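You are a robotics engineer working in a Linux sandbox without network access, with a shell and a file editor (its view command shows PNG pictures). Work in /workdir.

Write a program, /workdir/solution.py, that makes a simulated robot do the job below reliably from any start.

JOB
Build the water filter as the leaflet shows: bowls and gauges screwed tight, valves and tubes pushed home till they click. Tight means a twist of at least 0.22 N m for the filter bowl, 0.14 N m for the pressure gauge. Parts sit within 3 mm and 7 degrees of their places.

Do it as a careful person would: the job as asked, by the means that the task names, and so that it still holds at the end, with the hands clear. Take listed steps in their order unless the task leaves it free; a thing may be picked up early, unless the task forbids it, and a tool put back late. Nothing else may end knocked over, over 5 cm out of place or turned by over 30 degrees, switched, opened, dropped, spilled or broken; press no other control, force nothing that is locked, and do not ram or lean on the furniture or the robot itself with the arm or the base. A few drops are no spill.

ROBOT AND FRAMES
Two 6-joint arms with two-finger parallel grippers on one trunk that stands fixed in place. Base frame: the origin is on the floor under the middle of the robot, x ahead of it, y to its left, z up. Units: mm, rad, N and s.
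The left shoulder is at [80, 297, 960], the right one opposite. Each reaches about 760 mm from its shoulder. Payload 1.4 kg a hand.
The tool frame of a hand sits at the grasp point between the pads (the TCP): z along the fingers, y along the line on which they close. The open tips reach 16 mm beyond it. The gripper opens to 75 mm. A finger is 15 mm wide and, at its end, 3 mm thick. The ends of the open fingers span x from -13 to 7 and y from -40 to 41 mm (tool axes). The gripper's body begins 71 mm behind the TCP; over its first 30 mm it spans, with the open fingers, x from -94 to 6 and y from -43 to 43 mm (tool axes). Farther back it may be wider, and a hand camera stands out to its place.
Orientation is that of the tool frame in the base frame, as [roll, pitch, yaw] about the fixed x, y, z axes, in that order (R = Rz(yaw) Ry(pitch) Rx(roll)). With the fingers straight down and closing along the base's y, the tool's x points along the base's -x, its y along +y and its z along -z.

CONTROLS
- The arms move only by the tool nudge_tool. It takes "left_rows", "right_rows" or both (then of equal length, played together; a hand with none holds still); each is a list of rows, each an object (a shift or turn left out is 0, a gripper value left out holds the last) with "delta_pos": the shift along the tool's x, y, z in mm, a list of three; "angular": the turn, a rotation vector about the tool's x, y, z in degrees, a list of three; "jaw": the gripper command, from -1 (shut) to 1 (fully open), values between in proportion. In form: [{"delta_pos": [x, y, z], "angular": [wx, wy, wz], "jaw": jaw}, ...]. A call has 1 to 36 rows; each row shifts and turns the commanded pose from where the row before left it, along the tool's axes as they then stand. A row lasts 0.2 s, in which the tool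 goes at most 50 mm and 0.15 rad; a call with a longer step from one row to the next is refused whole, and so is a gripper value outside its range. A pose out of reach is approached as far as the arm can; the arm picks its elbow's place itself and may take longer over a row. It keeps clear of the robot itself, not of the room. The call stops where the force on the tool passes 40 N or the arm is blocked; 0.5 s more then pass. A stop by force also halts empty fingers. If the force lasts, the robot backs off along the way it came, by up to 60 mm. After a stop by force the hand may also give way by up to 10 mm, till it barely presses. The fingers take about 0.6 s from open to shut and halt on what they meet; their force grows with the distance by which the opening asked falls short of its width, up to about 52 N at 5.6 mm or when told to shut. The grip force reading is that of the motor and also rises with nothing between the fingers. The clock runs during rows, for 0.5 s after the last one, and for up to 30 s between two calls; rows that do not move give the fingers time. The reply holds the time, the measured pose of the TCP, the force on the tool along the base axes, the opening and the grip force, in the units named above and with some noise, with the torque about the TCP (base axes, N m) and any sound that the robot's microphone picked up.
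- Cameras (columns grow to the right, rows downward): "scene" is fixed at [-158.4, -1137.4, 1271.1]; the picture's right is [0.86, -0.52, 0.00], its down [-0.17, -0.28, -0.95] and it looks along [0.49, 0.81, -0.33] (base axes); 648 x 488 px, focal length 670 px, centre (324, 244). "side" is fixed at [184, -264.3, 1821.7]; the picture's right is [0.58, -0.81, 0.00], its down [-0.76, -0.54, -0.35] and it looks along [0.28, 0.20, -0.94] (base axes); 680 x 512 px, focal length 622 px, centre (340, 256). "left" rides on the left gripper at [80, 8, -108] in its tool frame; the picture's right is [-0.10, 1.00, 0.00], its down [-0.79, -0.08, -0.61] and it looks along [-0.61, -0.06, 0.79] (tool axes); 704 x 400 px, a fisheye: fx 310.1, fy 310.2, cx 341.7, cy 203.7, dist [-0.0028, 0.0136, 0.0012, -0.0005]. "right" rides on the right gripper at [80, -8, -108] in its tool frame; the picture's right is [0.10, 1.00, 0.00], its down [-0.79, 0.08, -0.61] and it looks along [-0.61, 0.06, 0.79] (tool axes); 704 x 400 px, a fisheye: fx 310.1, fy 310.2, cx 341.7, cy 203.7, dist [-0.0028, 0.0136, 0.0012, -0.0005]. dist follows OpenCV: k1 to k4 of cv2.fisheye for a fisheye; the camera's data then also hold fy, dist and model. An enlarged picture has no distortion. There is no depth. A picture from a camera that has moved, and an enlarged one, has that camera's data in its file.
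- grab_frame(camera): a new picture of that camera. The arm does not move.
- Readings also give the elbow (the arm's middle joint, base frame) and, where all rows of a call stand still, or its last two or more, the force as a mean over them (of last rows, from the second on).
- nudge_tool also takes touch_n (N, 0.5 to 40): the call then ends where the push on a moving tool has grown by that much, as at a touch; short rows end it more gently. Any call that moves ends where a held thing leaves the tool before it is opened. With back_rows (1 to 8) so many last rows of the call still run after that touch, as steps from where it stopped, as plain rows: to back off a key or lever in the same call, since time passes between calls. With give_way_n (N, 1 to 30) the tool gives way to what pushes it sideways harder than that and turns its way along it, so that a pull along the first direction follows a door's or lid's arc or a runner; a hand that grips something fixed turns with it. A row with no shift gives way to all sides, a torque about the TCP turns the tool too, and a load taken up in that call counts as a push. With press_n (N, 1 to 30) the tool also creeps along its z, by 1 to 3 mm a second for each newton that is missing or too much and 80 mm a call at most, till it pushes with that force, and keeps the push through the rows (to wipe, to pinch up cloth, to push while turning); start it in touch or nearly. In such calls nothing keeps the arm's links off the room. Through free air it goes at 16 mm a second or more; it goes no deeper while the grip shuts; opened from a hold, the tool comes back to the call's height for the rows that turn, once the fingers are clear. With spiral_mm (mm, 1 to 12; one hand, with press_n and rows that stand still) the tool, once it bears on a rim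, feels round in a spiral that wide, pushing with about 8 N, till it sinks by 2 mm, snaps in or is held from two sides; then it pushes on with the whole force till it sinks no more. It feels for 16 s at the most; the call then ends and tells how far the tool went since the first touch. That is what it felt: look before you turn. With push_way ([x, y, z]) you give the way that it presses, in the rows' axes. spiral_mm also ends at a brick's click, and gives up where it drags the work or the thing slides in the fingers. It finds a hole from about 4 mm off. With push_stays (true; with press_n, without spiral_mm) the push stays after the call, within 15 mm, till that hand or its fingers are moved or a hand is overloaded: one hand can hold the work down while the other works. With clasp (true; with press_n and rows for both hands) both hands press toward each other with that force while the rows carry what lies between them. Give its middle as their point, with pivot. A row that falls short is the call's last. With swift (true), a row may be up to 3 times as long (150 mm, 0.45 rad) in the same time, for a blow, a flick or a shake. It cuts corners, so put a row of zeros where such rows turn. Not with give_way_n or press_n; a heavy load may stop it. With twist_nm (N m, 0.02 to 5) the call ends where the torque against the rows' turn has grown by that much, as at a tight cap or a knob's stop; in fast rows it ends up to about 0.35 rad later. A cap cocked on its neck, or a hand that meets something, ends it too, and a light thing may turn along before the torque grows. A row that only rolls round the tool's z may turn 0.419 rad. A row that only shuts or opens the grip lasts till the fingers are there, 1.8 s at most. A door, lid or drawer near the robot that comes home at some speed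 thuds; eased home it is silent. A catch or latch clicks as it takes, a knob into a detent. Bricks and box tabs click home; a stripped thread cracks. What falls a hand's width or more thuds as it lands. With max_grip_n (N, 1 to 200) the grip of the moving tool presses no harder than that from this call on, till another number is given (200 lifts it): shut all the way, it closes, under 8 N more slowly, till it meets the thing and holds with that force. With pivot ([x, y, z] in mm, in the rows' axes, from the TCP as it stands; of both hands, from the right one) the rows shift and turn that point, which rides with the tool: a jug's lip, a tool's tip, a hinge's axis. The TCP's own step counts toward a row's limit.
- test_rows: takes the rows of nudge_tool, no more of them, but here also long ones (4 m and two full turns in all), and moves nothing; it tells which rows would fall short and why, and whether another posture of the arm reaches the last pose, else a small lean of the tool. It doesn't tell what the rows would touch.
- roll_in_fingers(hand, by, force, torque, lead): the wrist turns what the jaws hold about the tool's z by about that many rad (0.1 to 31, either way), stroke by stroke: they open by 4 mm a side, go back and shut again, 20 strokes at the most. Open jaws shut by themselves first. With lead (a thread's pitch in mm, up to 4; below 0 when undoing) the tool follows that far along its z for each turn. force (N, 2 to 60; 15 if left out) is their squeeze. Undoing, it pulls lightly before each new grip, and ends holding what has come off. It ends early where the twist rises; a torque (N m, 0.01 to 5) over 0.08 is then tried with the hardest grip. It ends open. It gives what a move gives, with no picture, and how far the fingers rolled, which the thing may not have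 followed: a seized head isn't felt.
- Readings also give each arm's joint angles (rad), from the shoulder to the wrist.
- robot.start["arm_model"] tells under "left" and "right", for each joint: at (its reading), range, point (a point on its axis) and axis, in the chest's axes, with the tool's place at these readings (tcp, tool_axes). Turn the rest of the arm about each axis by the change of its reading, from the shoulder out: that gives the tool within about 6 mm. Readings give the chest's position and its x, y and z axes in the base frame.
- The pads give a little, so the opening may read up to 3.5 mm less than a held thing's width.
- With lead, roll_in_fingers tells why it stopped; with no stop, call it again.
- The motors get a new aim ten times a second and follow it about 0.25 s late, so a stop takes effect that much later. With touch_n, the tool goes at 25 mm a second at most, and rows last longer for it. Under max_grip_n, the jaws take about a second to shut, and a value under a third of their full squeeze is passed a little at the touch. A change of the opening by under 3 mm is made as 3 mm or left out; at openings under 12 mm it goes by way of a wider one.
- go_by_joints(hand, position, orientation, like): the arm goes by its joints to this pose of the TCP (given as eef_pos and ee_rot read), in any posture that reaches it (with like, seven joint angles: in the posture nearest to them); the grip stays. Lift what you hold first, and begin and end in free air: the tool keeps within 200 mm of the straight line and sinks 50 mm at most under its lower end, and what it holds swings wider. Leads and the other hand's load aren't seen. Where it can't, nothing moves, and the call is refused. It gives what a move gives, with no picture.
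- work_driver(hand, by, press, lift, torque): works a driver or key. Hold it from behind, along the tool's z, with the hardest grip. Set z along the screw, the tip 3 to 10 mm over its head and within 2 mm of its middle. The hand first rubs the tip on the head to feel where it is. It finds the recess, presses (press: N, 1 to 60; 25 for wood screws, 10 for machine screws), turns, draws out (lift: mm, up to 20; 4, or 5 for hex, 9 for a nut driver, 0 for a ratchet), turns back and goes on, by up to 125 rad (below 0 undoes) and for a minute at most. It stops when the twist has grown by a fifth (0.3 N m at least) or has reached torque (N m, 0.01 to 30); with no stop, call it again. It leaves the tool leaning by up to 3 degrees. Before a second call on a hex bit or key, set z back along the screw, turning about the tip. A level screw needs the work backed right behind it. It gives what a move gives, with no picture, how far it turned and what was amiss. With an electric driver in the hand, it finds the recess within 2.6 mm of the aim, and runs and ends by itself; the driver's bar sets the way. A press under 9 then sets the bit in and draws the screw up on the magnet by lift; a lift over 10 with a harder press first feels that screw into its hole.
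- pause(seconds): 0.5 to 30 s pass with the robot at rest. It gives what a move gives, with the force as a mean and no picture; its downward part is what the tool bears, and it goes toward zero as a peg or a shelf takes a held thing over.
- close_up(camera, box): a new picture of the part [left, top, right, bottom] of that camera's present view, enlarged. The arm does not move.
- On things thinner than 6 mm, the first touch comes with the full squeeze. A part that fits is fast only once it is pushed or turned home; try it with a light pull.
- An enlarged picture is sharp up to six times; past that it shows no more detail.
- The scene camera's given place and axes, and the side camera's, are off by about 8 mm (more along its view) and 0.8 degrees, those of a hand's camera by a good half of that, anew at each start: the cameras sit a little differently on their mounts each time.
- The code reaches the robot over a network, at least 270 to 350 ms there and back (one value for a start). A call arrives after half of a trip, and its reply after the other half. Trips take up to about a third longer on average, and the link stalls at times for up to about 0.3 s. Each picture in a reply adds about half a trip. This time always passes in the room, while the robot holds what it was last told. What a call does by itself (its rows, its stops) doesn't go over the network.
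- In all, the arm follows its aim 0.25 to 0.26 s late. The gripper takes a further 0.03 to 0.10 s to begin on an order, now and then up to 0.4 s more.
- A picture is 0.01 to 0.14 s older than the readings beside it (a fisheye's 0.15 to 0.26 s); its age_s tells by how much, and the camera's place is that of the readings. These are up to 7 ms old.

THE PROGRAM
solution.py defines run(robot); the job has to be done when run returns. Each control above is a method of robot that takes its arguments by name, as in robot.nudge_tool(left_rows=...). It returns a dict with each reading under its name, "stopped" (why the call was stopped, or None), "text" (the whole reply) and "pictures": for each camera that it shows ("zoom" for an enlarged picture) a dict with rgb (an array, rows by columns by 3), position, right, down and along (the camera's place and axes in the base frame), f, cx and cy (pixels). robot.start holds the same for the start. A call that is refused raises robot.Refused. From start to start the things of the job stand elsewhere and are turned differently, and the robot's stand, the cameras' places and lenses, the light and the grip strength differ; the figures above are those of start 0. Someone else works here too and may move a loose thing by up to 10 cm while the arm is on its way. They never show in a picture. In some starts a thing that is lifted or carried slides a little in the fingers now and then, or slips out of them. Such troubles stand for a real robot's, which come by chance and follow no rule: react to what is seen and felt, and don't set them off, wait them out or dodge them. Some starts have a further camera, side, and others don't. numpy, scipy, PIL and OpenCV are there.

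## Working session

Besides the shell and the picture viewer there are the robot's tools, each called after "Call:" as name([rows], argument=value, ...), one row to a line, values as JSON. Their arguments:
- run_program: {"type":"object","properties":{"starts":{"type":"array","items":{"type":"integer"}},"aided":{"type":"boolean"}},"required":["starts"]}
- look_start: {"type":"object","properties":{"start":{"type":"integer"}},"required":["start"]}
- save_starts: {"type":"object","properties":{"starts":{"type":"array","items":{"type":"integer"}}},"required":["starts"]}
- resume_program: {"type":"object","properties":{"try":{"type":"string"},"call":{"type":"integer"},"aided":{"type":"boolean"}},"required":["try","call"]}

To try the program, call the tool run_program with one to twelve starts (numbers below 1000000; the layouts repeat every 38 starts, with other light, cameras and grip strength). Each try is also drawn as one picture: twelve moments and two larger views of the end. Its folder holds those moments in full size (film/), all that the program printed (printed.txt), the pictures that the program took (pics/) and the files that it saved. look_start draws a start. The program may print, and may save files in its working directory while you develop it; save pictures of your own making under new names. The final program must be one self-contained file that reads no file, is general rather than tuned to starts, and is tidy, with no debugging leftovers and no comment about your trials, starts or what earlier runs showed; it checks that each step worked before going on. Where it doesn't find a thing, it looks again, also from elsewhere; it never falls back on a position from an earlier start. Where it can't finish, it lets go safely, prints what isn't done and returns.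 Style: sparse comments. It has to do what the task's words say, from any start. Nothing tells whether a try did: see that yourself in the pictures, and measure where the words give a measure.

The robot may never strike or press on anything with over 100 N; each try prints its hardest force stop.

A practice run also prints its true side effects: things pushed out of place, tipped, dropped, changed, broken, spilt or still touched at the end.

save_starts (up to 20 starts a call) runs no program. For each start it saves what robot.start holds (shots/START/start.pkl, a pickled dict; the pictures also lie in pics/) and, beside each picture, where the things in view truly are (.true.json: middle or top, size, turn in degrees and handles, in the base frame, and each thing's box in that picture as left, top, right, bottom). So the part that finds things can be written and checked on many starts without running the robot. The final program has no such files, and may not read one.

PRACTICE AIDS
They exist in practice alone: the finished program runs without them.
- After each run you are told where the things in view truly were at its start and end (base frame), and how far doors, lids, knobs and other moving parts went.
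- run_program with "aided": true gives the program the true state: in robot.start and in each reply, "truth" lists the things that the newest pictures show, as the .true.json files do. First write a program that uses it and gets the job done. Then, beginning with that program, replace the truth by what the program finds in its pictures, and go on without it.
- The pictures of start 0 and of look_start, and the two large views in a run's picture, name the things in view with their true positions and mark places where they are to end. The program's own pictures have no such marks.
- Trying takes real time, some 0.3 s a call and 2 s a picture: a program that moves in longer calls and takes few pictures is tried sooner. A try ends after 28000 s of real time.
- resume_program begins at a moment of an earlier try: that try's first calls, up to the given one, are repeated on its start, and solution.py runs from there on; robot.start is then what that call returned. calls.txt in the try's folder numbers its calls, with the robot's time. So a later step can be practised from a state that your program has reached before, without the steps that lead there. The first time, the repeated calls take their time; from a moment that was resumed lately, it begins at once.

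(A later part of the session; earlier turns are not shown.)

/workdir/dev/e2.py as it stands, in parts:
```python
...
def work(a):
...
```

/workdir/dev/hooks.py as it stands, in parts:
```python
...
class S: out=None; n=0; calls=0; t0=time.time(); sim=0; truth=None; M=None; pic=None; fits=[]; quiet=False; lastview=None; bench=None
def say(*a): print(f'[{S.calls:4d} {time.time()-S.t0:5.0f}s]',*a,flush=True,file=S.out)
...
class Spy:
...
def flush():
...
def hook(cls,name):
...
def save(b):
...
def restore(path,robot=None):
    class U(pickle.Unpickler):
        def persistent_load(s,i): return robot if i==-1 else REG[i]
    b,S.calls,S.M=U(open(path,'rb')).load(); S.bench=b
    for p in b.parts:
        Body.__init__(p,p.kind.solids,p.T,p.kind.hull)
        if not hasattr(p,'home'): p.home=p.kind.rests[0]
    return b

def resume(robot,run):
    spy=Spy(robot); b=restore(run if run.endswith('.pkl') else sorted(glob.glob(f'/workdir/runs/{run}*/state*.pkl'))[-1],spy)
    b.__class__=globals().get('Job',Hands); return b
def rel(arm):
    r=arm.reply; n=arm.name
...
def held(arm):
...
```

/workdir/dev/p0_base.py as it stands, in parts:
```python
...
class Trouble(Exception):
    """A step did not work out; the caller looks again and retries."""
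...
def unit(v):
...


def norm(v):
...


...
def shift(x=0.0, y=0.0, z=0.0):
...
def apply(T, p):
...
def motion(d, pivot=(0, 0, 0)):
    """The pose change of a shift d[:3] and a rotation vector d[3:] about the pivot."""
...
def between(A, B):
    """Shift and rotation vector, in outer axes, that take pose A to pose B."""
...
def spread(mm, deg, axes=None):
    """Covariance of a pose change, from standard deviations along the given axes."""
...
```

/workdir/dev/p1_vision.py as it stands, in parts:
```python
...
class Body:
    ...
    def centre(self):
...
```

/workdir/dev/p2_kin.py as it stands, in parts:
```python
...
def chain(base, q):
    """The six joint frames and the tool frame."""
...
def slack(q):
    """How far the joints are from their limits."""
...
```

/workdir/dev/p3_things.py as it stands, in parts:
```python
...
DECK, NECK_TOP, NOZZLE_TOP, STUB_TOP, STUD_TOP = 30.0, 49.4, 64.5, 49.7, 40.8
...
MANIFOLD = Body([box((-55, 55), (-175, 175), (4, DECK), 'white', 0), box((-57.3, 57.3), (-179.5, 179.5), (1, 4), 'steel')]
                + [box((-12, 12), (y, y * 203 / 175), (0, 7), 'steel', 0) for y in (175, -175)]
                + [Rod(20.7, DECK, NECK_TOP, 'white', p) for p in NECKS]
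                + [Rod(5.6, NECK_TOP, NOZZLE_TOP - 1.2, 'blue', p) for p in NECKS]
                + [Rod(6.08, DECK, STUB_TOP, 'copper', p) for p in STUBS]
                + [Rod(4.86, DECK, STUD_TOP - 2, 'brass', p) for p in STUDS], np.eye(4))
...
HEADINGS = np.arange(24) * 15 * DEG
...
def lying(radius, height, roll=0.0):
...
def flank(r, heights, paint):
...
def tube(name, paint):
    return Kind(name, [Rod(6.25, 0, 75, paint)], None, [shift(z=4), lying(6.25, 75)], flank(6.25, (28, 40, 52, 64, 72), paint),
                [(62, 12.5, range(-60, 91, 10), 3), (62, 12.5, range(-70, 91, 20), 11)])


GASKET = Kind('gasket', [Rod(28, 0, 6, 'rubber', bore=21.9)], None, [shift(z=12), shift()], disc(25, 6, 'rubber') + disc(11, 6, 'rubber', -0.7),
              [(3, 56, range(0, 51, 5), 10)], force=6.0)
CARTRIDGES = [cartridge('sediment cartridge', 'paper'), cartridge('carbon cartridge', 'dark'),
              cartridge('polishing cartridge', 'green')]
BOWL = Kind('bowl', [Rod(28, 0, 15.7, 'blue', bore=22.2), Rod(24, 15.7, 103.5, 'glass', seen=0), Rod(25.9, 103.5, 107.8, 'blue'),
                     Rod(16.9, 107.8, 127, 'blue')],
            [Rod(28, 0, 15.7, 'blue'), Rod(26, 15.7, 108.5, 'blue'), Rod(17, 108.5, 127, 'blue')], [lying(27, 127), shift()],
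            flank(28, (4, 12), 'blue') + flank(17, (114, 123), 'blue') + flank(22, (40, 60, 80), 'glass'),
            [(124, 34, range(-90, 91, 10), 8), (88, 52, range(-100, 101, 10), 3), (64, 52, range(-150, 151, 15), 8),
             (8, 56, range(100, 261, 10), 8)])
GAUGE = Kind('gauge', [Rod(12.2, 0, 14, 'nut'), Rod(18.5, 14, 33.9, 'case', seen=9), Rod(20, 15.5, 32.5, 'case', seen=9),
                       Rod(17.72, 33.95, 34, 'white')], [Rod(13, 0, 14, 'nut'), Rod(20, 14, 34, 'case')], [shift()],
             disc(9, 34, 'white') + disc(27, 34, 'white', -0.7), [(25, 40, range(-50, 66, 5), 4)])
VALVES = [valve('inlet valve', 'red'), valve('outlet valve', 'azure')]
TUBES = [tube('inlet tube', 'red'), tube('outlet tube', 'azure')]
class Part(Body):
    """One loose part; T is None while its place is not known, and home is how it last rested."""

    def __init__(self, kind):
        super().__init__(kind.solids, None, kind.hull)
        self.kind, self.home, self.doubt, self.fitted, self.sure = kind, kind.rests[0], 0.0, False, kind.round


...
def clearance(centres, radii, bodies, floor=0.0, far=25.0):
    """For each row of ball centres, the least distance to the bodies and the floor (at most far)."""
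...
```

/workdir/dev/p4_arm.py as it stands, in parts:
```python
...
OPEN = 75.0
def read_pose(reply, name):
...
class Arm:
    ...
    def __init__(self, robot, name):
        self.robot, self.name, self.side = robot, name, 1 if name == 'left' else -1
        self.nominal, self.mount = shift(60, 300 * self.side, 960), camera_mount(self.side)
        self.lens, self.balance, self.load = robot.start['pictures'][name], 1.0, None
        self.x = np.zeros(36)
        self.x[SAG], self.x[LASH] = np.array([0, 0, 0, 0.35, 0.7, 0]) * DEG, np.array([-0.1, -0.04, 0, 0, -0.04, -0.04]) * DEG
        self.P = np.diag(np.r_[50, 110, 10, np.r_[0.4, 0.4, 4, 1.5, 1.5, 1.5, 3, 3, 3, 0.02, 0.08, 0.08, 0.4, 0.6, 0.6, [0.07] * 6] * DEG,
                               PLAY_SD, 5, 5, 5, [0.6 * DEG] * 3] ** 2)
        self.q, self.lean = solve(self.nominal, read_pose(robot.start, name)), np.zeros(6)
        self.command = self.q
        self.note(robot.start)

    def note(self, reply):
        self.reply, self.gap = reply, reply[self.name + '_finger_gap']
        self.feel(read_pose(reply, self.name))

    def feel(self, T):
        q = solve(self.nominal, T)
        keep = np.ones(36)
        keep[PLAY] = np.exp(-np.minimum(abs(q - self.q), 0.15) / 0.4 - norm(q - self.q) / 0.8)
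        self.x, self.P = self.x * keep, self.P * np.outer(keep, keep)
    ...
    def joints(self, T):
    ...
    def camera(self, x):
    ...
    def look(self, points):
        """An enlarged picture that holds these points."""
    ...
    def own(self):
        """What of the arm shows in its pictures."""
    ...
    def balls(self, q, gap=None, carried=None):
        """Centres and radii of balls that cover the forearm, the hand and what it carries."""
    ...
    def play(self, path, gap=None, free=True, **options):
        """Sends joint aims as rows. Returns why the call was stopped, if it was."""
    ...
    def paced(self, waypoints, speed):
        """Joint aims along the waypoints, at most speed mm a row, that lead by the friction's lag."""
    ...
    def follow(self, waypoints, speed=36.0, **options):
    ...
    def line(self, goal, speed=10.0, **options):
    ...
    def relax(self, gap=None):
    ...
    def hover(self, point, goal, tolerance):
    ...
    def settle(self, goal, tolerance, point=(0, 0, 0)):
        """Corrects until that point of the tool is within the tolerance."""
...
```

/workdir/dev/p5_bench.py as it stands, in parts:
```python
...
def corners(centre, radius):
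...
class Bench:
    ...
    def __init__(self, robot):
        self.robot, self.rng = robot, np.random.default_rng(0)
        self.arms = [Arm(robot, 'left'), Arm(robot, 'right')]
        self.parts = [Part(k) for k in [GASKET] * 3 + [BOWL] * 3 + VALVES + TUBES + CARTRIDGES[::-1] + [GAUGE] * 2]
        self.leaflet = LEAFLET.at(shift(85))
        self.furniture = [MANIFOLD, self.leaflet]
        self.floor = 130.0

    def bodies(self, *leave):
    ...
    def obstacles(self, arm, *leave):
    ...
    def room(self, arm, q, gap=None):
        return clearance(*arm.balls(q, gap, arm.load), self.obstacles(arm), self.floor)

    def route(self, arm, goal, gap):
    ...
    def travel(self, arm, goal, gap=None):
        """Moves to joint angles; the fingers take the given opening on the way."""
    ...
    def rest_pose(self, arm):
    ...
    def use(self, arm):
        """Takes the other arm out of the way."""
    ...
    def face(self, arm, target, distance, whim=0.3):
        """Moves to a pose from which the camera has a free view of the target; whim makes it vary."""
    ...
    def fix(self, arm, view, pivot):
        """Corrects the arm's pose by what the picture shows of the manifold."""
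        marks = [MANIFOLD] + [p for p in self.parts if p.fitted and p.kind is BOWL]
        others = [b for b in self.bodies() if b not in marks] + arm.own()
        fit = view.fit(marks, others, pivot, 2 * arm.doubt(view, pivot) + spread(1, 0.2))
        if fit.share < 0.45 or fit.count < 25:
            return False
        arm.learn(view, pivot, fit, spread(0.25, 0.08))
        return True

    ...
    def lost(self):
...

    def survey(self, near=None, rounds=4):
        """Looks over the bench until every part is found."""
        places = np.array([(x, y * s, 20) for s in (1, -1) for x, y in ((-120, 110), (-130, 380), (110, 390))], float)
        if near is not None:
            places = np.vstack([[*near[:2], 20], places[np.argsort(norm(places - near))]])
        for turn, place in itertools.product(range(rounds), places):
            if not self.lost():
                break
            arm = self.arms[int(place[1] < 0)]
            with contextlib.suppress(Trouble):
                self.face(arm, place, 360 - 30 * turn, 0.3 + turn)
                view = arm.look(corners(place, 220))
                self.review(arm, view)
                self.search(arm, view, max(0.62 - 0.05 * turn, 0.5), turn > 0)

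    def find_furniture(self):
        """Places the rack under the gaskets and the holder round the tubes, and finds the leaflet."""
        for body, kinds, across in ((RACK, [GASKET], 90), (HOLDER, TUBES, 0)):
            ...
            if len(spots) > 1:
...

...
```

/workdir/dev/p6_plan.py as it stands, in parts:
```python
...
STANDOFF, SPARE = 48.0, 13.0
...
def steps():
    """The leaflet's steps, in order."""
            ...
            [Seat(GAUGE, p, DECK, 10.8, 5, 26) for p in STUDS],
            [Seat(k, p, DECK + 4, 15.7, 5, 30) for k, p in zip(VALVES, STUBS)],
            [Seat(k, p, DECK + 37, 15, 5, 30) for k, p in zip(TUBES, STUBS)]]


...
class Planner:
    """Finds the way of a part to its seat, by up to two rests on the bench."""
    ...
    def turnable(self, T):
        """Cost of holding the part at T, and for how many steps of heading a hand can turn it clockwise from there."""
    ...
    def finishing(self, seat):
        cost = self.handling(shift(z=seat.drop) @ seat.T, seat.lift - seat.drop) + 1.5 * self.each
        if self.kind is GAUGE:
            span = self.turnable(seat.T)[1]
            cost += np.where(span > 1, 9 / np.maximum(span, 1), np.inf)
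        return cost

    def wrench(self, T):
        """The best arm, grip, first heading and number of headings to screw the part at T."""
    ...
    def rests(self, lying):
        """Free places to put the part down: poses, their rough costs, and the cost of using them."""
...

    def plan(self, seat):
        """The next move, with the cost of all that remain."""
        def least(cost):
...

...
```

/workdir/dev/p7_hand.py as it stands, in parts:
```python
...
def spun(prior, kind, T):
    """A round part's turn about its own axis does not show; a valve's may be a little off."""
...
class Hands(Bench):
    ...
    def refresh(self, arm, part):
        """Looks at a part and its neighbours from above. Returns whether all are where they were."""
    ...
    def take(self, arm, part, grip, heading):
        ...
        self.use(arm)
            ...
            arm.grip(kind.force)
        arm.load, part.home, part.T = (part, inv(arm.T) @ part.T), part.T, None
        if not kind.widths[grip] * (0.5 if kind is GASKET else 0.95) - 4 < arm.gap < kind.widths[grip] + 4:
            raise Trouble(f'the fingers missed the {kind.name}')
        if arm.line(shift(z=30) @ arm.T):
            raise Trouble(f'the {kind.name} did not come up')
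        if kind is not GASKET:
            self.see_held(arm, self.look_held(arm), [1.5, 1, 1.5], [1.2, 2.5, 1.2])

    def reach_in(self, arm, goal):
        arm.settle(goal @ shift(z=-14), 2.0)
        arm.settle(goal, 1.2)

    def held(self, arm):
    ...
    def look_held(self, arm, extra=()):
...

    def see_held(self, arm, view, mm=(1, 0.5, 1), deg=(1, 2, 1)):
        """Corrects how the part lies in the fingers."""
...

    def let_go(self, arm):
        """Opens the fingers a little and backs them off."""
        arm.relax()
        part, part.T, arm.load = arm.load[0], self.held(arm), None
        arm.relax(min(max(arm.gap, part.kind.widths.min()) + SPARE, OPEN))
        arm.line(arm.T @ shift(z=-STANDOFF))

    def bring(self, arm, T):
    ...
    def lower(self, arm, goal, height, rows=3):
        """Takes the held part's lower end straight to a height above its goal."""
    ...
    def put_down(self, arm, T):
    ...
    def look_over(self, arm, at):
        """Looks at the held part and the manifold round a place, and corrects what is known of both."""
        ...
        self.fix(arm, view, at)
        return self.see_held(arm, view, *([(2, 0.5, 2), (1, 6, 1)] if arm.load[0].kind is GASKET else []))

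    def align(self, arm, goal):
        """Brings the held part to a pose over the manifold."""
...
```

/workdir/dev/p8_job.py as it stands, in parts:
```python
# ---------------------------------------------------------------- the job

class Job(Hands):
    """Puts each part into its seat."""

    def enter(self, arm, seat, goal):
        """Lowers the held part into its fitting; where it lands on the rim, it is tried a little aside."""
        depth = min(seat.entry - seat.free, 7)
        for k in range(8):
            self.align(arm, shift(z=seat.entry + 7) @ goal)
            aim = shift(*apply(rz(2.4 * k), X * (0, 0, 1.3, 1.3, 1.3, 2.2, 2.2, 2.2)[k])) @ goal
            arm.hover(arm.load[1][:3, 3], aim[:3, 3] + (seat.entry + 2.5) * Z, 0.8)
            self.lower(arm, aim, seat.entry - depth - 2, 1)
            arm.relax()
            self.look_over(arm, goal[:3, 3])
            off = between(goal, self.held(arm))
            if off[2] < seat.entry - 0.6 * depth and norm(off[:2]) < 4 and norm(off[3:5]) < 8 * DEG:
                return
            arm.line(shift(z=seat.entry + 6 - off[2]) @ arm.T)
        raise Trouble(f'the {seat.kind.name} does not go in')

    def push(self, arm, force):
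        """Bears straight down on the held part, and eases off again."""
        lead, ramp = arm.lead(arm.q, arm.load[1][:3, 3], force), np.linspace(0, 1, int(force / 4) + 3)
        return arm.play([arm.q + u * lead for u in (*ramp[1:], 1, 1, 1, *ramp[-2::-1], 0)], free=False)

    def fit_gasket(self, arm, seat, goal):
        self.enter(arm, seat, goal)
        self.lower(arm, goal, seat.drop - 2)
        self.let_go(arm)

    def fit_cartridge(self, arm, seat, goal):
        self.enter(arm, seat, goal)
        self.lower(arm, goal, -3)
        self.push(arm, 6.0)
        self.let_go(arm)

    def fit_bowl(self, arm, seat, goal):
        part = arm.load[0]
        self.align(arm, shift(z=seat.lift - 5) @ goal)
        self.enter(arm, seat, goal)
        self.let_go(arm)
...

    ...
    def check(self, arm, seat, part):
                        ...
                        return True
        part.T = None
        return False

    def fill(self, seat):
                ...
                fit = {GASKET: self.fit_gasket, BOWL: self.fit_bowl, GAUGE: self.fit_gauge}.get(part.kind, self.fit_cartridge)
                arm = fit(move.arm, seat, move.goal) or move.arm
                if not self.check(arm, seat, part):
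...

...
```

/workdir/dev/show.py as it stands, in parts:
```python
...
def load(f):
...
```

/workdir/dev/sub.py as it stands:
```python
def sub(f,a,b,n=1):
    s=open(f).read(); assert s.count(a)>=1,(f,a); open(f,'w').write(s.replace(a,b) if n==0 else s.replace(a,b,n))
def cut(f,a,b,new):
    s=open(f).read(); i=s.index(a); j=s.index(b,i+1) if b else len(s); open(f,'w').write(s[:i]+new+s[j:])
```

View /tmp/m.png

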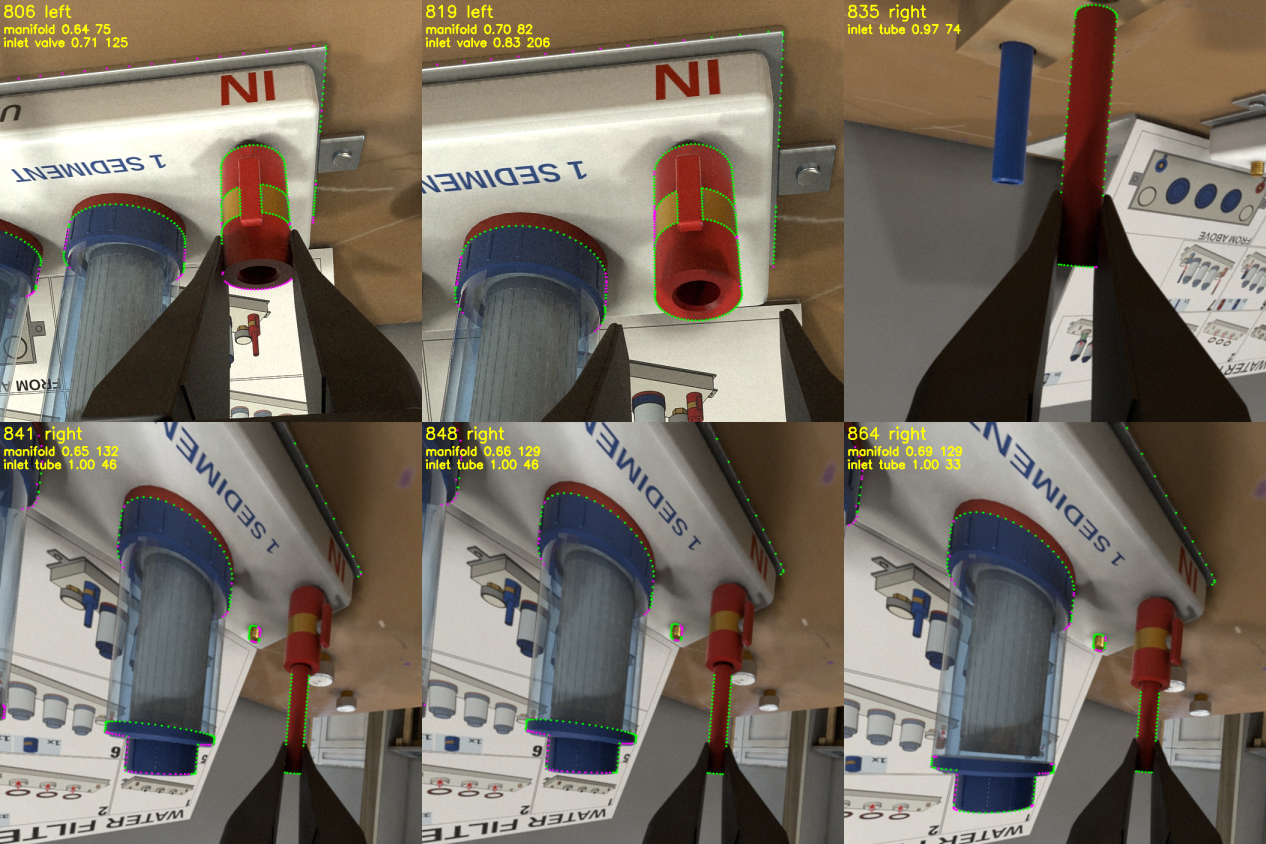

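```bash
cd /workdir/dev; python3 - <<'E'
from sub import *
sub('p3_things.py',"Rod(6.25, 0, 75, paint)], None, [shift(z=4), lying(6.25, 75)], flank(6.25,","Rod(6.3, 0, 75, paint)], None, [shift(z=4), lying(6.3, 75), shift()], flank(6.3,")
sub('p6_plan.py',"DECK + 4, 15.7, 5, 30)","DECK + 4, 15.7, 1, 30)")
sub('p6_plan.py',"DECK + 37, 15, 5, 30)","DECK + 34, 18, 2, 40)")
sub('p6_plan.py',"""            cost += np.where(span > 1, 9 / np.maximum(span, 1), np.inf)
        return cost""","""            cost += np.where(span > 1, 9 / np.maximum(span, 1), np.inf)
        return cost + (self.kind in VALVES + TUBES) * 3 * self.kind.tilts[:, None] ** 2""")
sub('p6_plan.py',"    def plan(self, seat):",'''    def spare(self, arm):
        """Where the held part can be put down as it is held: where it came from, or else at a free place."""
        homes = [] if self.kind in TUBES else [self.part.home]
        others = (T @ rz(a) for lying in (False, True) for T, *_ in sorted(self.rests(lying), key=lambda r: r[2])
                  for a in HEADINGS[:24 if self.kind.round else 1])
        for T in itertools.chain(homes, others):
            q = arm.joints(shift(z=[0, 30]) @ T @ inv(arm.load[1]))
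            if slack(q).min() > 0.03 and clearance(*arm.balls(q), self.bench.obstacles(arm), -4).min() > 0:
                return T
        raise Trouble('no place to put it down')

    def plan(self, seat):''')
f='p4_arm.py'
sub(f,"self.lens, self.balance, self.load = robot.start['pictures'][name], 1.0, None","self.lens, self.balance, self.load, self.clicks = robot.start['pictures'][name], 1.0, None, 0")
sub(f,"""        self.reply, self.gap = reply, reply[self.name + '_finger_gap']
        self.feel(read_pose(reply, self.name))
""","""        self.reply, self.gap = reply, reply[self.name + '_finger_gap']
        self.clicks += any(sound in str(reply.get('heard')) for sound in ('snap', 'click'))
        self.feel(read_pose(reply, self.name))
        if self.load and self.gap < 5:
            part, part.home, self.load, self.command = self.load[0], self.T @ self.load[1], None, self.q
            raise Trouble(f'the {part.kind.name} slipped out of the fingers')
""")
sub(f,"part, part.home, self.load, self.command = self.load[0], self.T @ self.load[1], None, self.q\n","part = self.load[0]\n            part.home, self.load, self.command = self.T @ self.load[1], None, self.q\n")
f='p5_bench.py'
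sub(f,"        self.floor = 130.0\n","        self.surveyed = False\n")
sub(f,"""        return clearance(*arm.balls(q, gap, arm.load), self.obstacles(arm), self.floor)
""","""        unseen = max([p.kind.height for p in self.lost()], default=0.0) if self.surveyed else 130.0
        return clearance(*arm.balls(q, gap, arm.load), self.obstacles(arm), unseen)
""")
sub(f,"if p.fitted and p.kind is BOWL]","if p.fitted and p.kind in [BOWL, *VALVES]]")
sub(f,"""< 0.3:
                        part.T = None""","""< 0.3:
                        part.home, part.T = part.T, None""")
sub(f,"def survey(self, near=None, rounds=4):","def survey(self):")
sub(f,"""        if near is not None:
            places =""","""        if self.surveyed and self.lost():
            near = self.lost()[0].home[:3, 3]
            places =""")
sub(f,"itertools.product(range(rounds), places)","itertools.product(range(4), places)")
sub(f,'"""Places the rack under the gaskets and the holder round the tubes, and finds the leaflet."""','"""Places the rack under the gaskets and the holder round the tubes."""')
f='p7_hand.py'
cut(f,"        arm.load, part.home, part.T = (part","    def reach_in",'''        arm.load, part.home, part.T = (part, inv(arm.T) @ part.T), part.T, None
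        part.gripped = arm.load[1]
        if not kind.widths[grip] * (0.5 if kind is GASKET else 0.95) - 4 < arm.gap < kind.widths[grip] + 4:
            arm.load = None
            raise Trouble(f'the fingers missed the {kind.name}')
        if arm.line(shift(z=30) @ arm.T):
            raise Trouble(f'the {kind.name} did not come up')
        if kind is not GASKET:
            self.see_held(arm, self.look_held(arm), spread([1.5, 1, 1.5], [1.2, 2.5, 1.2], arm.T))
            part.gripped = arm.load[1]

''')
cut(f,"    def see_held","    def let_go",'''    def see_held(self, arm, view, prior=None):
        """Corrects how the part lies in the fingers. Every fit starts from how it was gripped, lest errors add up."""
        part, pivot = arm.load[0], arm.T[:3, 3]
        view.T, view.contrast = arm.camera(arm.x), 0.01
        if prior is None:
            prior = spread([2, 0.5, 2], [1, 6, 1], arm.T) if part.kind is GASKET else spread([0.8, 0.5, 0.8], [1, 1, 1], arm.T)
        T, others = arm.T @ part.gripped, self.bodies() + arm.own()[:1]
        fit, wide = (view.fit([part.at(T)], others, pivot, spun(P, part.kind, T)) for P in (prior, spread([5, 1, 5], [2, 9, 2], arm.T)))
        slid = wide.share > fit.share + 0.08 and wide.count > fit.count + 6
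        fit = wide if slid else fit
        seen = fit.share > 0.42 and fit.count > 25
        if seen and (part.kind is not GAUGE or norm(fit.step[:3]) > 2):
            arm.load = part, inv(arm.T) @ motion(fit.step, pivot) @ T
            part.gripped = arm.load[1] if slid else part.gripped
        return seen

''')
sub(f,"return self.see_held(arm, view, *([(2, 0.5, 2), (1, 6, 1)] if arm.load[0].kind is GASKET else []))","return self.see_held(arm, view)")
sub(f,"""        part, part.T, arm.load = arm.load[0], self.held(arm), None
""","""        part = arm.load[0]
        part.T, arm.load = self.held(arm), None
""")
sub('p3_things.py',"T is None while its place is not known, and home is how it last rested.","T is None while its place is not known; home is how it last rested, gripped how it lay in the hand.")
sub('p3_things.py',"        self.kind, self.home, self.doubt, self.fitted, self.sure = kind, kind.rests[0], 0.0, False, kind.round","        self.kind, self.home, self.gripped = kind, kind.rests[0], None\n        self.doubt, self.fitted, self.sure = 0.0, False, kind.round")
open('p8_job.py','w').write('''# ---------------------------------------------------------------- the job

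# where to try a fitting: along the camera's line of sight, which is known least well, and across it
TRIES = [(0, 0), (0, 0), (1.6, 0), (-1.6, 0), (0.8, 1.3), (-0.8, -1.3), (3, 0), (-3, 0), (-0.8, 1.3), (0.8, -1.3), (4.4, 0), (-4.4, 0)]
# pitch, grip force, and the rise of the twist (N m) that counts as tight
THREADS = {BOWL: (3.0, 28.0, 0.26), GAUGE: (1.67, 20.0, 0.16)}


class Job(Hands):
    """Puts each part into its seat."""

    def __init__(self, robot):
        super().__init__(robot)
        self.steps = steps()

    def enter(self, arm, seat, goal):
        """Lowers the held part into its fitting; where it lands on the rim, it is tried a little aside."""
        depth = min(seat.entry - seat.free, 7)
        for along, across in TRIES:
            self.align(arm, shift(z=seat.entry + 7) @ goal)
            sight = unit((goal - arm.camera(arm.x))[:3, 3] * [1, 1, 0])
            aim = shift(*(along * sight + across * np.cross(Z, sight))) @ goal
            arm.hover(arm.load[1][:3, 3], aim[:3, 3] + (seat.entry + 2.5) * Z, 0.8)
            self.lower(arm, aim, seat.entry - depth - 2, 1)
            arm.relax()
            self.look_over(arm, goal[:3, 3])
            off = between(goal, self.held(arm))
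            if off[2] < seat.entry - 0.6 * depth and norm(off[:2]) < 4 + abs(along) and norm(off[3:5]) < 8 * DEG:
                return
            arm.line(shift(z=seat.entry + 6 - off[2]) @ arm.T)
        raise Trouble(f'the {seat.kind.name} does not go in')

    def push(self, arm, force):
        """Bears straight down on the held part, and eases off again."""
        lead, ramp = arm.lead(arm.q, arm.load[1][:3, 3], force), np.linspace(0, 1, int(force / 3) + 3)
        return arm.play([arm.q + u * lead for u in (*ramp[1:], 1, 1, 1, *ramp[-2::-1], 0)], free=False)

    def fit_gasket(self, arm, seat, goal):
        self.enter(arm, seat, goal)
        self.lower(arm, goal, seat.drop - 2)
        self.let_go(arm)

    def fit_cartridge(self, arm, seat, goal):
        self.enter(arm, seat, goal)
        self.lower(arm, goal, -3)
        self.push(arm, 6.0)
        self.let_go(arm)

    def fit_plug(self, arm, seat, goal):
        """A valve or a tube is pushed ever harder till it clicks."""
        self.enter(arm, seat, goal)
        clicks = arm.clicks
        self.lower(arm, goal, seat.free - 1)
        for force in (6, 12, 17, 22, 27, 32, 36):
            self.push(arm, force)
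            if arm.clicks > clicks:
                return self.let_go(arm)
        raise Trouble(f'the {seat.kind.name} does not click')

    def fit_bowl(self, arm, seat, goal):
        part = arm.load[0]
        self.align(arm, shift(z=seat.lift - 5) @ goal)
        self.enter(arm, seat, goal)
        self.let_go(arm)
        part.T = shift(z=seat.free) @ seat.T
        return self.tighten(seat, part)

    def fit_gauge(self, arm, seat, goal):
        part = arm.load[0]
        self.enter(arm, seat, goal)
        self.lower(arm, goal, seat.free - 1)
        self.let_go(arm)
        part.T = shift(z=seat.free) @ seat.T
        return self.tighten(seat, part)

    def tighten(self, seat, part):
        """Takes a new hold of a part that stands on its thread, and screws it down."""
        arm, grip, heading, span = Planner(self, part).wrench(part.T)
        grasp = part.kind.grasps[grip, heading]
        self.use(arm)
        self.travel(arm, arm.joints(part.T @ grasp @ shift(z=-STANDOFF)), part.kind.widths[grip] + SPARE + 2)
        self.fix(arm, self.look_seat(arm, part), part.centre)
        self.reach_in(arm, part.T @ grasp)
        self.screw(arm, seat, part, grasp, span)
        arm.line(arm.T @ shift(z=-STANDOFF))
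        return arm

    def screw(self, arm, seat, part, grasp, span):
        """Turns the part in strokes. The grip is just so firm that the pads slip once it is well tight."""
        (pitch, force, needed), free, tight = THREADS[part.kind], [], 0
        angles, axis = np.linspace(0, span * 15 - 4, span + 1) * DEG, apply(inv(grasp), grasp[2, 3] * Z)
        stroke = angles[-1] / (2 * np.pi)
        for turns in np.arange(stroke, 7, stroke):
            arm.grip(force * np.clip(1 + 0.3 * (turns - 3.6), 1, 1.5))
            if abs(arm.gap - part.kind.widths.min()) > 6:
                raise Trouble(f'the fingers missed the {part.kind.name}')
            aims = arm.paced([arm.joints(shift(z=-pitch * a / (2 * np.pi)) @ part.T @ rz(-a) @ grasp) for a in angles[1:]], 20.0)
            aims = [q + arm.lead(q, axis, 2.5) for q in aims]
            if arm.play([*aims, aims[-1]], free=False):
                raise Trouble(f'the hand met something while turning the {part.kind.name}')
            twist = arm.twist(axis)
            arm.relax()
            arm.relax(arm.gap + SPARE + 3)
            part.T = shift(z=-min(pitch * stroke, part.T[2, 3] - seat.T[2, 3])) @ part.T
            if turns < 2.4:
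                free.append(twist)
            tight += turns > 2.4 and twist > np.median(free) + needed
            if tight == 2:
                return
            arm.follow([arm.joints(part.T @ rz(-a) @ grasp) for a in angles[-2::-1]], 30.0)
            arm.settle(part.T @ grasp, 2.0)
        raise Trouble(f'the {part.kind.name} does not get tight')

    def look_seat(self, arm, part):
        ends = [(0, np.clip(part.centre[1] + y, -180, 180), DECK) for y in (-110, 110)]
        return arm.look(np.vstack([corners(part.centre, part.radius + 10), ends]))

    def check(self, arm, seat, part):
        """Whether the part is seen to sit in its seat."""
        for turn in range(4):
            part.T = seat.T
            if turn:
                self.face(arm, part.centre, 240, turn)
            view = self.look_seat(arm, part)
            if self.fix(arm, view, part.centre):
                view.contrast = 0.01
                fit = view.fit([part], self.bodies(part) + arm.own(), part.centre, spun(spread(2.5, 3), part.kind, part.T))
                if fit.share > 0.55 and fit.count > 25 and norm(fit.step[:3]) < 3 and norm(fit.step[3:]) < 6 * DEG:
                    return True
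        part.home, part.T = seat.T, None
        return False

    def choose(self, seat):
        self.survey()
        for part in sorted((p for p in self.parts if p.kind is seat.kind and p.T is not None and not p.fitted),
                           key=lambda p: norm(p.centre - seat.T[:3, 3])):
            with contextlib.suppress(Trouble):
                return part, Planner(self, part).plan(seat)
        raise Trouble(f'no {seat.kind.name} can be taken')

    def fill(self, seat):
        """Takes a part to the seat, by way of rests on the bench if need be."""
        fit = {GASKET: self.fit_gasket, BOWL: self.fit_bowl, GAUGE: self.fit_gauge, **dict.fromkeys(CARTRIDGES, self.fit_cartridge)}
        for _ in range(8):
            part, move = self.choose(seat)
            if not self.refresh(move.arm, part):
                continue
            self.take(move.arm, part, move.grip, move.take)
            if move.last:
                self.bring(move.arm, shift(z=seat.lift) @ move.goal)
                arm = fit.get(part.kind, self.fit_plug)(move.arm, seat, move.goal) or move.arm
                if not self.check(arm, seat, part):
                    raise Trouble(f'the {part.kind.name} is not in its seat')
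                seat.part, part.fitted = part, True
                return
            self.put_down(move.arm, move.goal)
        raise Trouble('too many moves')

    def withdraw(self):
        """Puts down what a hand holds, and takes the hands off the work."""
        for arm in self.arms:
            with contextlib.suppress(Trouble):
                if arm.load:
                    arm.relax()
                    near = clearance(self.held(arm)[None, None, :3, 3], 0, [MANIFOLD], -10, 70)[0] < 60
                    arm.line(shift(z=max(100 + 50 * (arm.load[0].kind is BOWL) - self.held(arm)[2, 3], 0) * near) @ arm.T)
                    self.put_down(arm, Planner(self, arm.load[0]).spare(arm))
            with contextlib.suppress(Trouble):
                if not arm.load and self.room(arm, arm.q[None])[0] < 20:
                    arm.relax(min(arm.gap + SPARE * (arm.reply[arm.name + '_grasp_force'] > 3), OPEN))
                    arm.line(shift(z=15) @ arm.T @ shift(z=-STANDOFF))

    def attempt(self, work, *arguments):
        try:
            work(*arguments)
            return True
        except (Trouble, self.robot.Refused) as trouble:
            print(f'Trying again: {trouble}.')
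            self.withdraw()
            return False

    def build(self):
        if not all(any(self.attempt(self.calibrate, arm) for _ in range(3)) for arm in self.arms):
            return
        self.survey()
        self.find_furniture()
        self.surveyed = True
        for step in self.steps:
            for _, seat in itertools.product(range(5), step):
                if not seat.part:
                    self.attempt(self.fill, seat)
            if not all(seat.part for seat in step):
                return

    def park(self):
        for arm in self.arms:
            if arm.load:
                self.let_go(arm)
            self.travel(arm, self.rest_pose(arm))


def run(robot):
    job = Job(robot)
    job.build()
    any(job.attempt(job.park) for _ in range(3))
    left = [seat.kind.name for step in job.steps for seat in step if not seat.part]
    print('Not fitted: ' + ', '.join(left) + '.' if left else 'The water filter is built.')
''')
sub('hooks.py',"        if not hasattr(p,'home'): p.home=p.kind.rests[0]\n","""        if not hasattr(p,'home'): p.home=p.kind.rests[0]
    if not hasattr(b,'surveyed'):
        b.surveyed=True; b.steps=steps()
        for a in b.arms: a.clicks=0
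        for st in b.steps:
            for s in st: s.part=next((p for p in b.parts if p.fitted and p.kind is s.kind and norm(p.T[:3,3]-s.T[:3,3])<9),None)
""")
open('hooks.py','a').write('''
@hook(Job,'push')
def _(old,b,arm,f):
    r=old(b,arm,f); say('   push',f,'z %.1f'%b.held(arm)[2,3],rel(arm)); return r
@hook(Job,'attempt')
def _(old,b,work,*a):
    def w(*a):
        try: return work(*a)
        except Exception as t: say('TROUBLE',type(t).__name__,t); raise
    r=old(b,w,*a)
    if not r: save(b)
    return r
@hook(Job,'find_furniture')
def _(old,b):
    old(b); b.surveyed=True; say('surveyed; lost',[p.kind.name for p in b.lost()]); save(b)
@hook(Hands,'put_down')
def _(old,b,arm,T):
    p=arm.load[0]; old(b,arm,T); say('put',p.kind.name,p.centre.round(1)); save(b)
@hook(Job,'enter')
def _(old,b,arm,seat,goal):
    n=S.calls; save(b); old(b,arm,seat,goal); say('entered',seat.kind.name,S.calls-n,'calls')
def carry_on(b):
    try:
        for step in b.steps:
            for _, seat in itertools.product(range(5), step):
                if not seat.part: b.attempt(b.fill, seat)
            if not all(seat.part for seat in step): break
        b.attempt(b.park); say('LEFT',[s.kind.name for st in b.steps for s in st if not s.part])
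    finally: flush()
def whole(robot):
    S.quiet=True
    try: dv.run(Spy(robot)); say('LEFT',[s.kind.name for st in S.bench.steps for s in st if not s.part])
    finally: flush()
''')
E
cat dv.py; cat > ../solution.py <<'E'
import sys
sys.path.insert(0,'/workdir/dev')
from hooks import *
def run(robot):
    b=resume(robot,'/workdir/runs/029_start40/state0740.pkl'); S.quiet=True
    for p in b.parts:
        if p.kind in VALVES: p.T=p.T@shift(z=48)@rx(np.pi)
    carry_on(b)
E
cat pl1.py
```

```text
import glob, os, pickle, sys, time
_here=os.path.dirname(os.path.abspath(__file__))
for _f in sorted(glob.glob(_here+'/p[0-9]*.py')):
    exec(compile(open(_f).read(),_f,'exec'))
sys.path.insert(0,_here+'/..')
from mont import montage
np.set_printoptions(suppress=True,precision=2,linewidth=170)
def camT(p):
    T=np.eye(4); T[:3,:3]=Rotation.from_matrix(np.array([p['right'],p['down'],p['along']]).T).as_matrix(); T[:3,3]=p['position']; return T
def draw(view,bodies,others=(),im=None,label=None):
    im=np.clip(view.rgb[:,:,::-1],0,255).astype(np.uint8).copy() if im is None else im
    P,s,a,b=view.edges(bodies,others)
    if len(P):
        off,like,n=view.offsets(P,s,a,b,3)
        for uv,o,l in zip(view.pixel(P),off,like):
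            cv2.circle(im,tuple(int(x) for x in np.round(uv*16)),20,(0,255,0) if abs(o)<1.5 and l>0.35 else (255,0,255),-1,cv2.LINE_AA,4)
    if label is not None: cv2.putText(im,str(label),(5,25),0,0.8,(0,255,255),2)
    return im
from ev import *
import json
def layout(n):
    st=pickle.load(open(f'/workdir/shots/{n}/start.pkl','rb'))
    seen={}
    for f in glob.glob(f'/workdir/shots/{n}/pics/*.true.json'):
        j=json.load(open(f)); j=j if isinstance(j,list) else j.get('things',j)
        for t in j: seen[t['name'],tuple(t['centre'])]=t
    truth=list(seen.values()); g=[t['centre'] for t in truth if 'gasket' in t['name']]
    M=np.array([g[0][0]+150,0,740.]); tb=[t for t in truth if 'tube' in t['name']]; M[1]=tb[0]['centre'][1]+365
    class R: pass
    r=R(); r.start=st; b=Bench(r); b.parts=true_parts(truth,M)
    for a in b.arms: a.x[:2]=540-M[0],-M[1]; a.q=b.rest_pose(a)
    b.find_furniture(); b.floor=0; b.M=M
    return b
def filled(n,upto):
    b=layout(n); ss=sum(steps(),[])
    for seat in ss[:upto]:
        p=next((p for p in b.parts if p.kind is seat.kind and not p.fitted),None)
        if p is None: p=Part(seat.kind); b.parts.append(p)
        p.T=seat.T; p.fitted=True
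    return b,ss
if __name__=='__main__':
  import hooks; hooks.S.out=open('/dev/null','w')
  for n in map(int,sys.argv[1:]):
    b=layout(n); print('layout',n,b.M,len(b.parts))
    for seat in sum(steps(),[]):
        ps=[p for p in b.parts if p.kind is seat.kind and not p.fitted]
        if not ps: print('  missing',seat.kind.name); p=Part(seat.kind); p.T=seat.T; p.fitted=True; b.parts.append(p); continue
        p=min(ps,key=lambda p:norm(p.centre-seat.T[:3,3])); t=time.time(); line=f'  {seat.kind.name[:12]:12s} {p.centre[:2].round()}'
        try:
            for i in range(4):
                m=Planner(b,p).plan(seat)
                line+=f' | c{m.cost:.0f} {m.arm.name[0]} h{p.kind.levels[m.grip]:.0f} t{p.kind.tilts[m.grip]/DEG:.0f} {m.take*15}>{m.put*15} '+('' if m.last else f'{m.goal[:2,3].round()}{"L" if abs(m.goal[2,2])<.5 else ""}')
                if m.last: break
                p.T=m.goal
        except Trouble as e: line+=' FAIL'
        print(line,f'{time.time()-t:.1f}s',flush=True); p.T=seat.T; p.fitted=True
```

```bash
cd /workdir/dev; python3 - <<'E'
from sub import *
sub('p3_things.py',"lying(6.3, 75), shift()]","lying(6.3, 75)]")
sub('p6_plan.py',"""        if self.kind is GAUGE:
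            span = self.turnable(seat.T)[1]
            cost += np.where(span > 1, 9 / np.maximum(span, 1), np.inf)
""","")
cut('p8_job.py',"    def fit_bowl","    def tighten",'''    def fit_threaded(self, arm, seat, goal):
        part = arm.load[0]
        if part.kind is BOWL:
            self.align(arm, shift(z=seat.lift - 5) @ goal)
        self.enter(arm, seat, goal)
        self.lower(arm, goal, seat.free - 1)
        self.let_go(arm)
        part.T = shift(z=seat.free) @ seat.T
        return self.tighten(seat, part)

''')
sub('p8_job.py',"fit = {GASKET: self.fit_gasket, BOWL: self.fit_bowl, GAUGE: self.fit_gauge, **dict.fromkeys(CARTRIDGES, self.fit_cartridge)}","fit = (self.fit_gasket if seat.kind is GASKET else self.fit_cartridge if seat.kind in CARTRIDGES\n               else self.fit_threaded if seat.kind in THREADS else self.fit_plug)")
sub('p8_job.py',"fit.get(part.kind, self.fit_plug)(move.arm","fit(move.arm")
sub('pl1.py',"b.floor=0","b.surveyed=True")
E
python3 -c "import hooks"; OMP_NUM_THREADS=1 python3 pl1.py 2
```

```text
layout 2 [515.  35. 740.] 15
  gasket       [-150.   88.] | c4 l h3 t0 270>240  0.3s
  gasket       [-150.    0.] | c4 l h3 t20 270>330  0.3s
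  gasket       [-150.  -88.] | c4 r h3 t20 90>30  0.3s
  sediment car [143. 266.] | c3 l h68 t40 345>0  0.2s
  carbon cartr [-15. 351.] | c3 l h68 t30 0>0  0.2s
  polishing ca [-138.  188.] | c3 l h68 t40 15>300  0.3s
  bowl         [-164. -253.] | c3 l h64 t-45 165>90  0.3s
  bowl         [ 117. -333.] | c4 r h124 t80 30>0  0.2s
  bowl         [-122. -465.] | c3 r h124 t50 15>0  0.2s
  gauge        [ 35. 263.] | c3 l h25 t-25 105>90  0.2s
  gauge        [ 63. 398.] | c6 l h25 t35 0>285 [-133. -230.] | c3 r h25 t35 30>90  0.6s
  inlet valve  [-196.  191.] FAIL 0.9s
  outlet valve [-183. -445.] FAIL 0.9s
  inlet tube   [ -73. -365.] | c5 r h62 t50 30>45  0.2s
  outlet tube  [ -17. -365.] | c3 r h62 t10 0>30  0.2s
```

Call:
resume_program(try="029_start40", call=740, aided=true)

```text
start 40: the program ran to its end; ended at 2925 s after 898 calls; force stops 0; side effects: none; picture: runs/040_start40/film.png
truly, at the start (base frame, mm): bowl gasket middle [365.0, 123.0, 755.0], turned -90.0 degrees; sediment cartridge middle [658.0, 301.0, 782.0], turned 30.0 degrees; bowl gasket middle [365.0, 35.0, 755.0], turned -90.0 degrees; carbon cartridge middle [500.0, 386.0, 782.0], turned -176.0 degrees; bowl gasket middle [365.0, -53.0, 755.0], turned -90.0 degrees; polishing cartridge middle [377.0, 223.0, 782.0], turned -150.0 degrees; filter bowl middle [351.0, -217.0, 767.0], turned 61.0 degrees; filter bowl middle [393.0, -431.0, 767.0], turned -105.0 degrees; filter bowl middle [632.0, -299.0, 767.0], turned -82.0 degrees; pressure gauge middle [578.0, 433.0, 757.0], turned 112.0 degrees; inlet valve middle [316.0, 227.0, 751.0], turned -9.0 degrees; inlet tube middle [442.0, -330.0, 781.0], turned -90.0 degrees; pressure gauge middle [550.0, 298.0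, 757.0], turned 110.0 degrees; outlet valve middle [328.0, -411.0, 751.0], turned 19.0 degrees; outlet tube middle [498.0, -330.0, 781.0], turned -90.0 degrees
truly, at the end (base frame, mm): bowl gasket middle [523.0, 115.0, 773.0], turned -119.0 degrees; sediment cartridge middle [523.0, 115.0, 832.0], turned 30.0 degrees; bowl gasket middle [523.0, 35.0, 773.0], turned -27.0 degrees; carbon cartridge middle [523.0, 35.0, 832.0], turned 154.0 degrees; bowl gasket middle [523.0, -45.0, 773.0], turned -119.0 degrees; polishing cartridge middle [523.0, -45.0, 832.0], turned 165.0 degrees; filter bowl middle [523.0, 115.0, 840.0], turned 103.0 degrees; filter bowl middle [523.0, -45.0, 840.0], turned 174.0 degrees; filter bowl middle [523.0, 35.0, 840.0], turned 148.0 degrees; pressure gauge middle [544.0, 183.0, 787.0], turned 22.0 degrees; inlet valve middle [478.0, 183.0, 798.0], turned -90.0 degrees; inlet tube middle [482.0, 183.0, 842.0], turned -73.0 degrees; pressure gauge middle [544.0, -113.0, 787.0], turned -175.0 degrees; outlet valve middle [478.0, -113.0, 798.0], turned -91.0 degrees; outlet tube middle [482.0, -113.0, 842.0], turned -59.0 degrees
Trying again: the gauge is not as it was.
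Trying again: the outlet tube does not go in.
```

```bash
cd /workdir/dev; cut -c1-170 ../runs/040_start40/log.txt | grep -E "plan |TROUBLE|STOP|TEXT|check|entered|LEFT|push|put |False"; grep twist ../runs/040_start40/log.txt | awk '{for(i=1;i<=NF;i++) if($i=="twist") printf "%s ",$(i+1)}'
```

```text
[ 740     1s] plan gauge at [ 35. 263.  15.] c2.7 left h25 t-25 105>90 seat 0.3s
[ 747    11s]    see gauge False 
[ 747    11s] TROUBLE Trouble the gauge is not as it was
[ 752    16s] plan gauge at [  8. 332.  16.] c5.6 left h25 t35 0>285 rest [-133. -230.    0.] 1 0.4s
[ 784    54s] put gauge [-130.2 -235.1   15.5]
[ 784    55s] plan gauge at [-130. -235.   16.] c2.8 right h25 t35 15>90 seat 0.2s
[ 817    95s] entered gauge 17 calls
[ 970   350s] check gauge True [0. 0. 0. 0. 0. 0.] TRUE [  29. -148.   47.] yaw -175.0 tilt 0 want [  29.2 -148.    47. ]
[ 970   350s] plan gauge at [ 63. 397.  15.] c2.8 left h25 t35 0>270 seat 0.2s
[1004   386s] entered gauge 6 calls
[1141   623s] check gauge True [0. 0. 0. 0. 0. 0.] TRUE [ 29. 148.  47.] yaw 22.0 tilt 0 want [ 29.2 148.   47. ]
[1141   624s] plan inlet valve at [-196.  191.    9.] c6.9 left h40 t60 135>135 rest [-20. 320.   0.] 1 0.8s
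[1171   663s] put inlet valve [-18.4 329.3  24.5]
[1171   663s] plan inlet valve at [-18. 329.  24.] c3.1 left h40 t0 45>45 seat 0.1s
[1210   713s] entered inlet valve 18 calls
[1212   719s]    push 6 z 36.2 F [-8.2  1.4 -0.1] M [-0.04 -0.04  0.  ] gap 24.2 grip 57.0
[1213   724s]    push 12 z 35.7 F [-4.4  0.6 -0.2] M [ 0.   -0.09 -0.01] gap 24.2 grip 56.7
[1214   729s]    push 17 z 35.8 F [-1.3  0.5  1. ] M [-0.02 -0.06  0.01] gap 24.2 grip 57.2
[1215   735s]    TEXT ['heard: snap'] {'heard': 'snap'}
[1215   735s]    push 22 z 35.3 F [-12.8   2.4  -4.4] M [-0.39 -0.77  0.11] gap 24.2 grip 56.9
[1220   741s] check inlet valve True [0. 0. 0. 0. 0. 0.] TRUE [-37. 148.  58.] yaw -90.0 tilt 0 want [-32.7 148.   58. ]
[1220   742s] plan outlet valve at [-183. -449.   10.] c7.2 right h40 t60 135>135 rest [ 100. -380.    0.] 1 1.1s
[1249   780s] put outlet valve [ 102.  -372.2   24.5]
[1249   780s] plan outlet valve at [ 102. -372.   24.] c3.6 right h40 t30 45>45 seat 0.1s
[1277   817s] entered outlet valve 11 calls
[1279   822s]    push 6 z 35.9 F [1.8 0.3 4.7] M [-0.06  0.02 -0.02] gap 24.5 grip 57.2
[1280   826s]    push 12 z 35.6 F [1.6 0.8 3.4] M [-0.02  0.06  0.  ] gap 24.5 grip 57.0
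[1281   830s]    TEXT ['heard: snap'] {'heard': 'snap'}
[1281   830s]    push 17 z 34.7 F [2.  0.7 2.1] M [-0.06 -0.13 -0.02] gap 24.5 grip 57.5
[1285   835s] check outlet valve True [0. 0. 0. 0. 0. 0.] TRUE [ -37. -148.   58.] yaw -91.0 tilt 0 want [ -32.7 -148.    58. ]
[1285   835s] plan inlet tube at [ -73. -368.   40.] c5.5 right h62 t50 30>45 seat 0.2s
[1331   891s] entered inlet tube 30 calls
[1333   896s]    push 6 z 67.3 F [-5.8 -7.1 -0.2] M [ 0.11 -0.04  0.01] gap 11.2 grip 56.9
[1334   900s]    TEXT ['heard: snap'] {'heard': 'snap'}
[1334   900s]    push 12 z 64.9 F [-2.8 -4.5 -2.7] M [ 0.14 -0.08 -0.03] gap 11.2 grip 57.5
[1339   907s] check inlet tube True [0. 0. 0. 0. 0. 0.] TRUE [-33. 148. 102.] yaw -73.0 tilt 0 want [-32.7 148.  101.5]
[1339   907s] plan outlet tube at [ -15. -366.   41.] c2.8 right h62 t10 0>30 seat 0.2s
[1342   912s]    see outlet tube False 
[1521  1110s]    see_held False held at [ -33.9 -148.7   81.5] lean [0.7 0.7] err [ 3.5  1.7 -1. ] yaw 46/-59.0 tilt 1.0/9
[1584  1177s]    see_held False held at [ -37.6 -151.3   81.5] lean [1.7 0.7] err [ 3.5  2.1 -1.1] yaw 21/-59.0 tilt 1.8/10
[1585  1179s] TROUBLE Trouble the outlet tube does not go in
[1596  1194s] put outlet tube [  15.5 -280.4   37.5]
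[1596  1194s] plan outlet tube at [  15. -280.   38.] c2.9 right h62 t10 0>30 seat 0.2s
[1628  1229s] entered outlet tube 11 calls
[1630  1234s]    push 6 z 65.8 F [-2.5 -1.4  1.3] M [0.07 0.   0.06] gap 11.2 grip 57.2
[1631  1238s]    TEXT ['heard: snap'] {'heard': 'snap'}
[1631  1238s]    push 12 z 64.5 F [-4.8 -2.  -0.5] M [ 0.11 -0.21 -0.01] gap 11.2 grip 56.6
[1636  1243s] check outlet tube True [0. 0. 0. 0. 0. 0.] TRUE [ -33. -148.  102.] yaw -59.0 tilt 0 want [ -32.7 -148.   101.5]
[1638  1246s] LEFT []
0.09 0.01 0.05 0.08 0.06 0.08 0.08 0.07 0.09 0.05 0.06 0.07 0.12 0.10 0.08 0.32 0.11 0.22 0.23 0.09 0.07 0.09 0.10 0.06 0.05 0.08 0.10 0.08 0.05 0.05 0.07 0.10 0.08 0.09 0.32 0.32 
```

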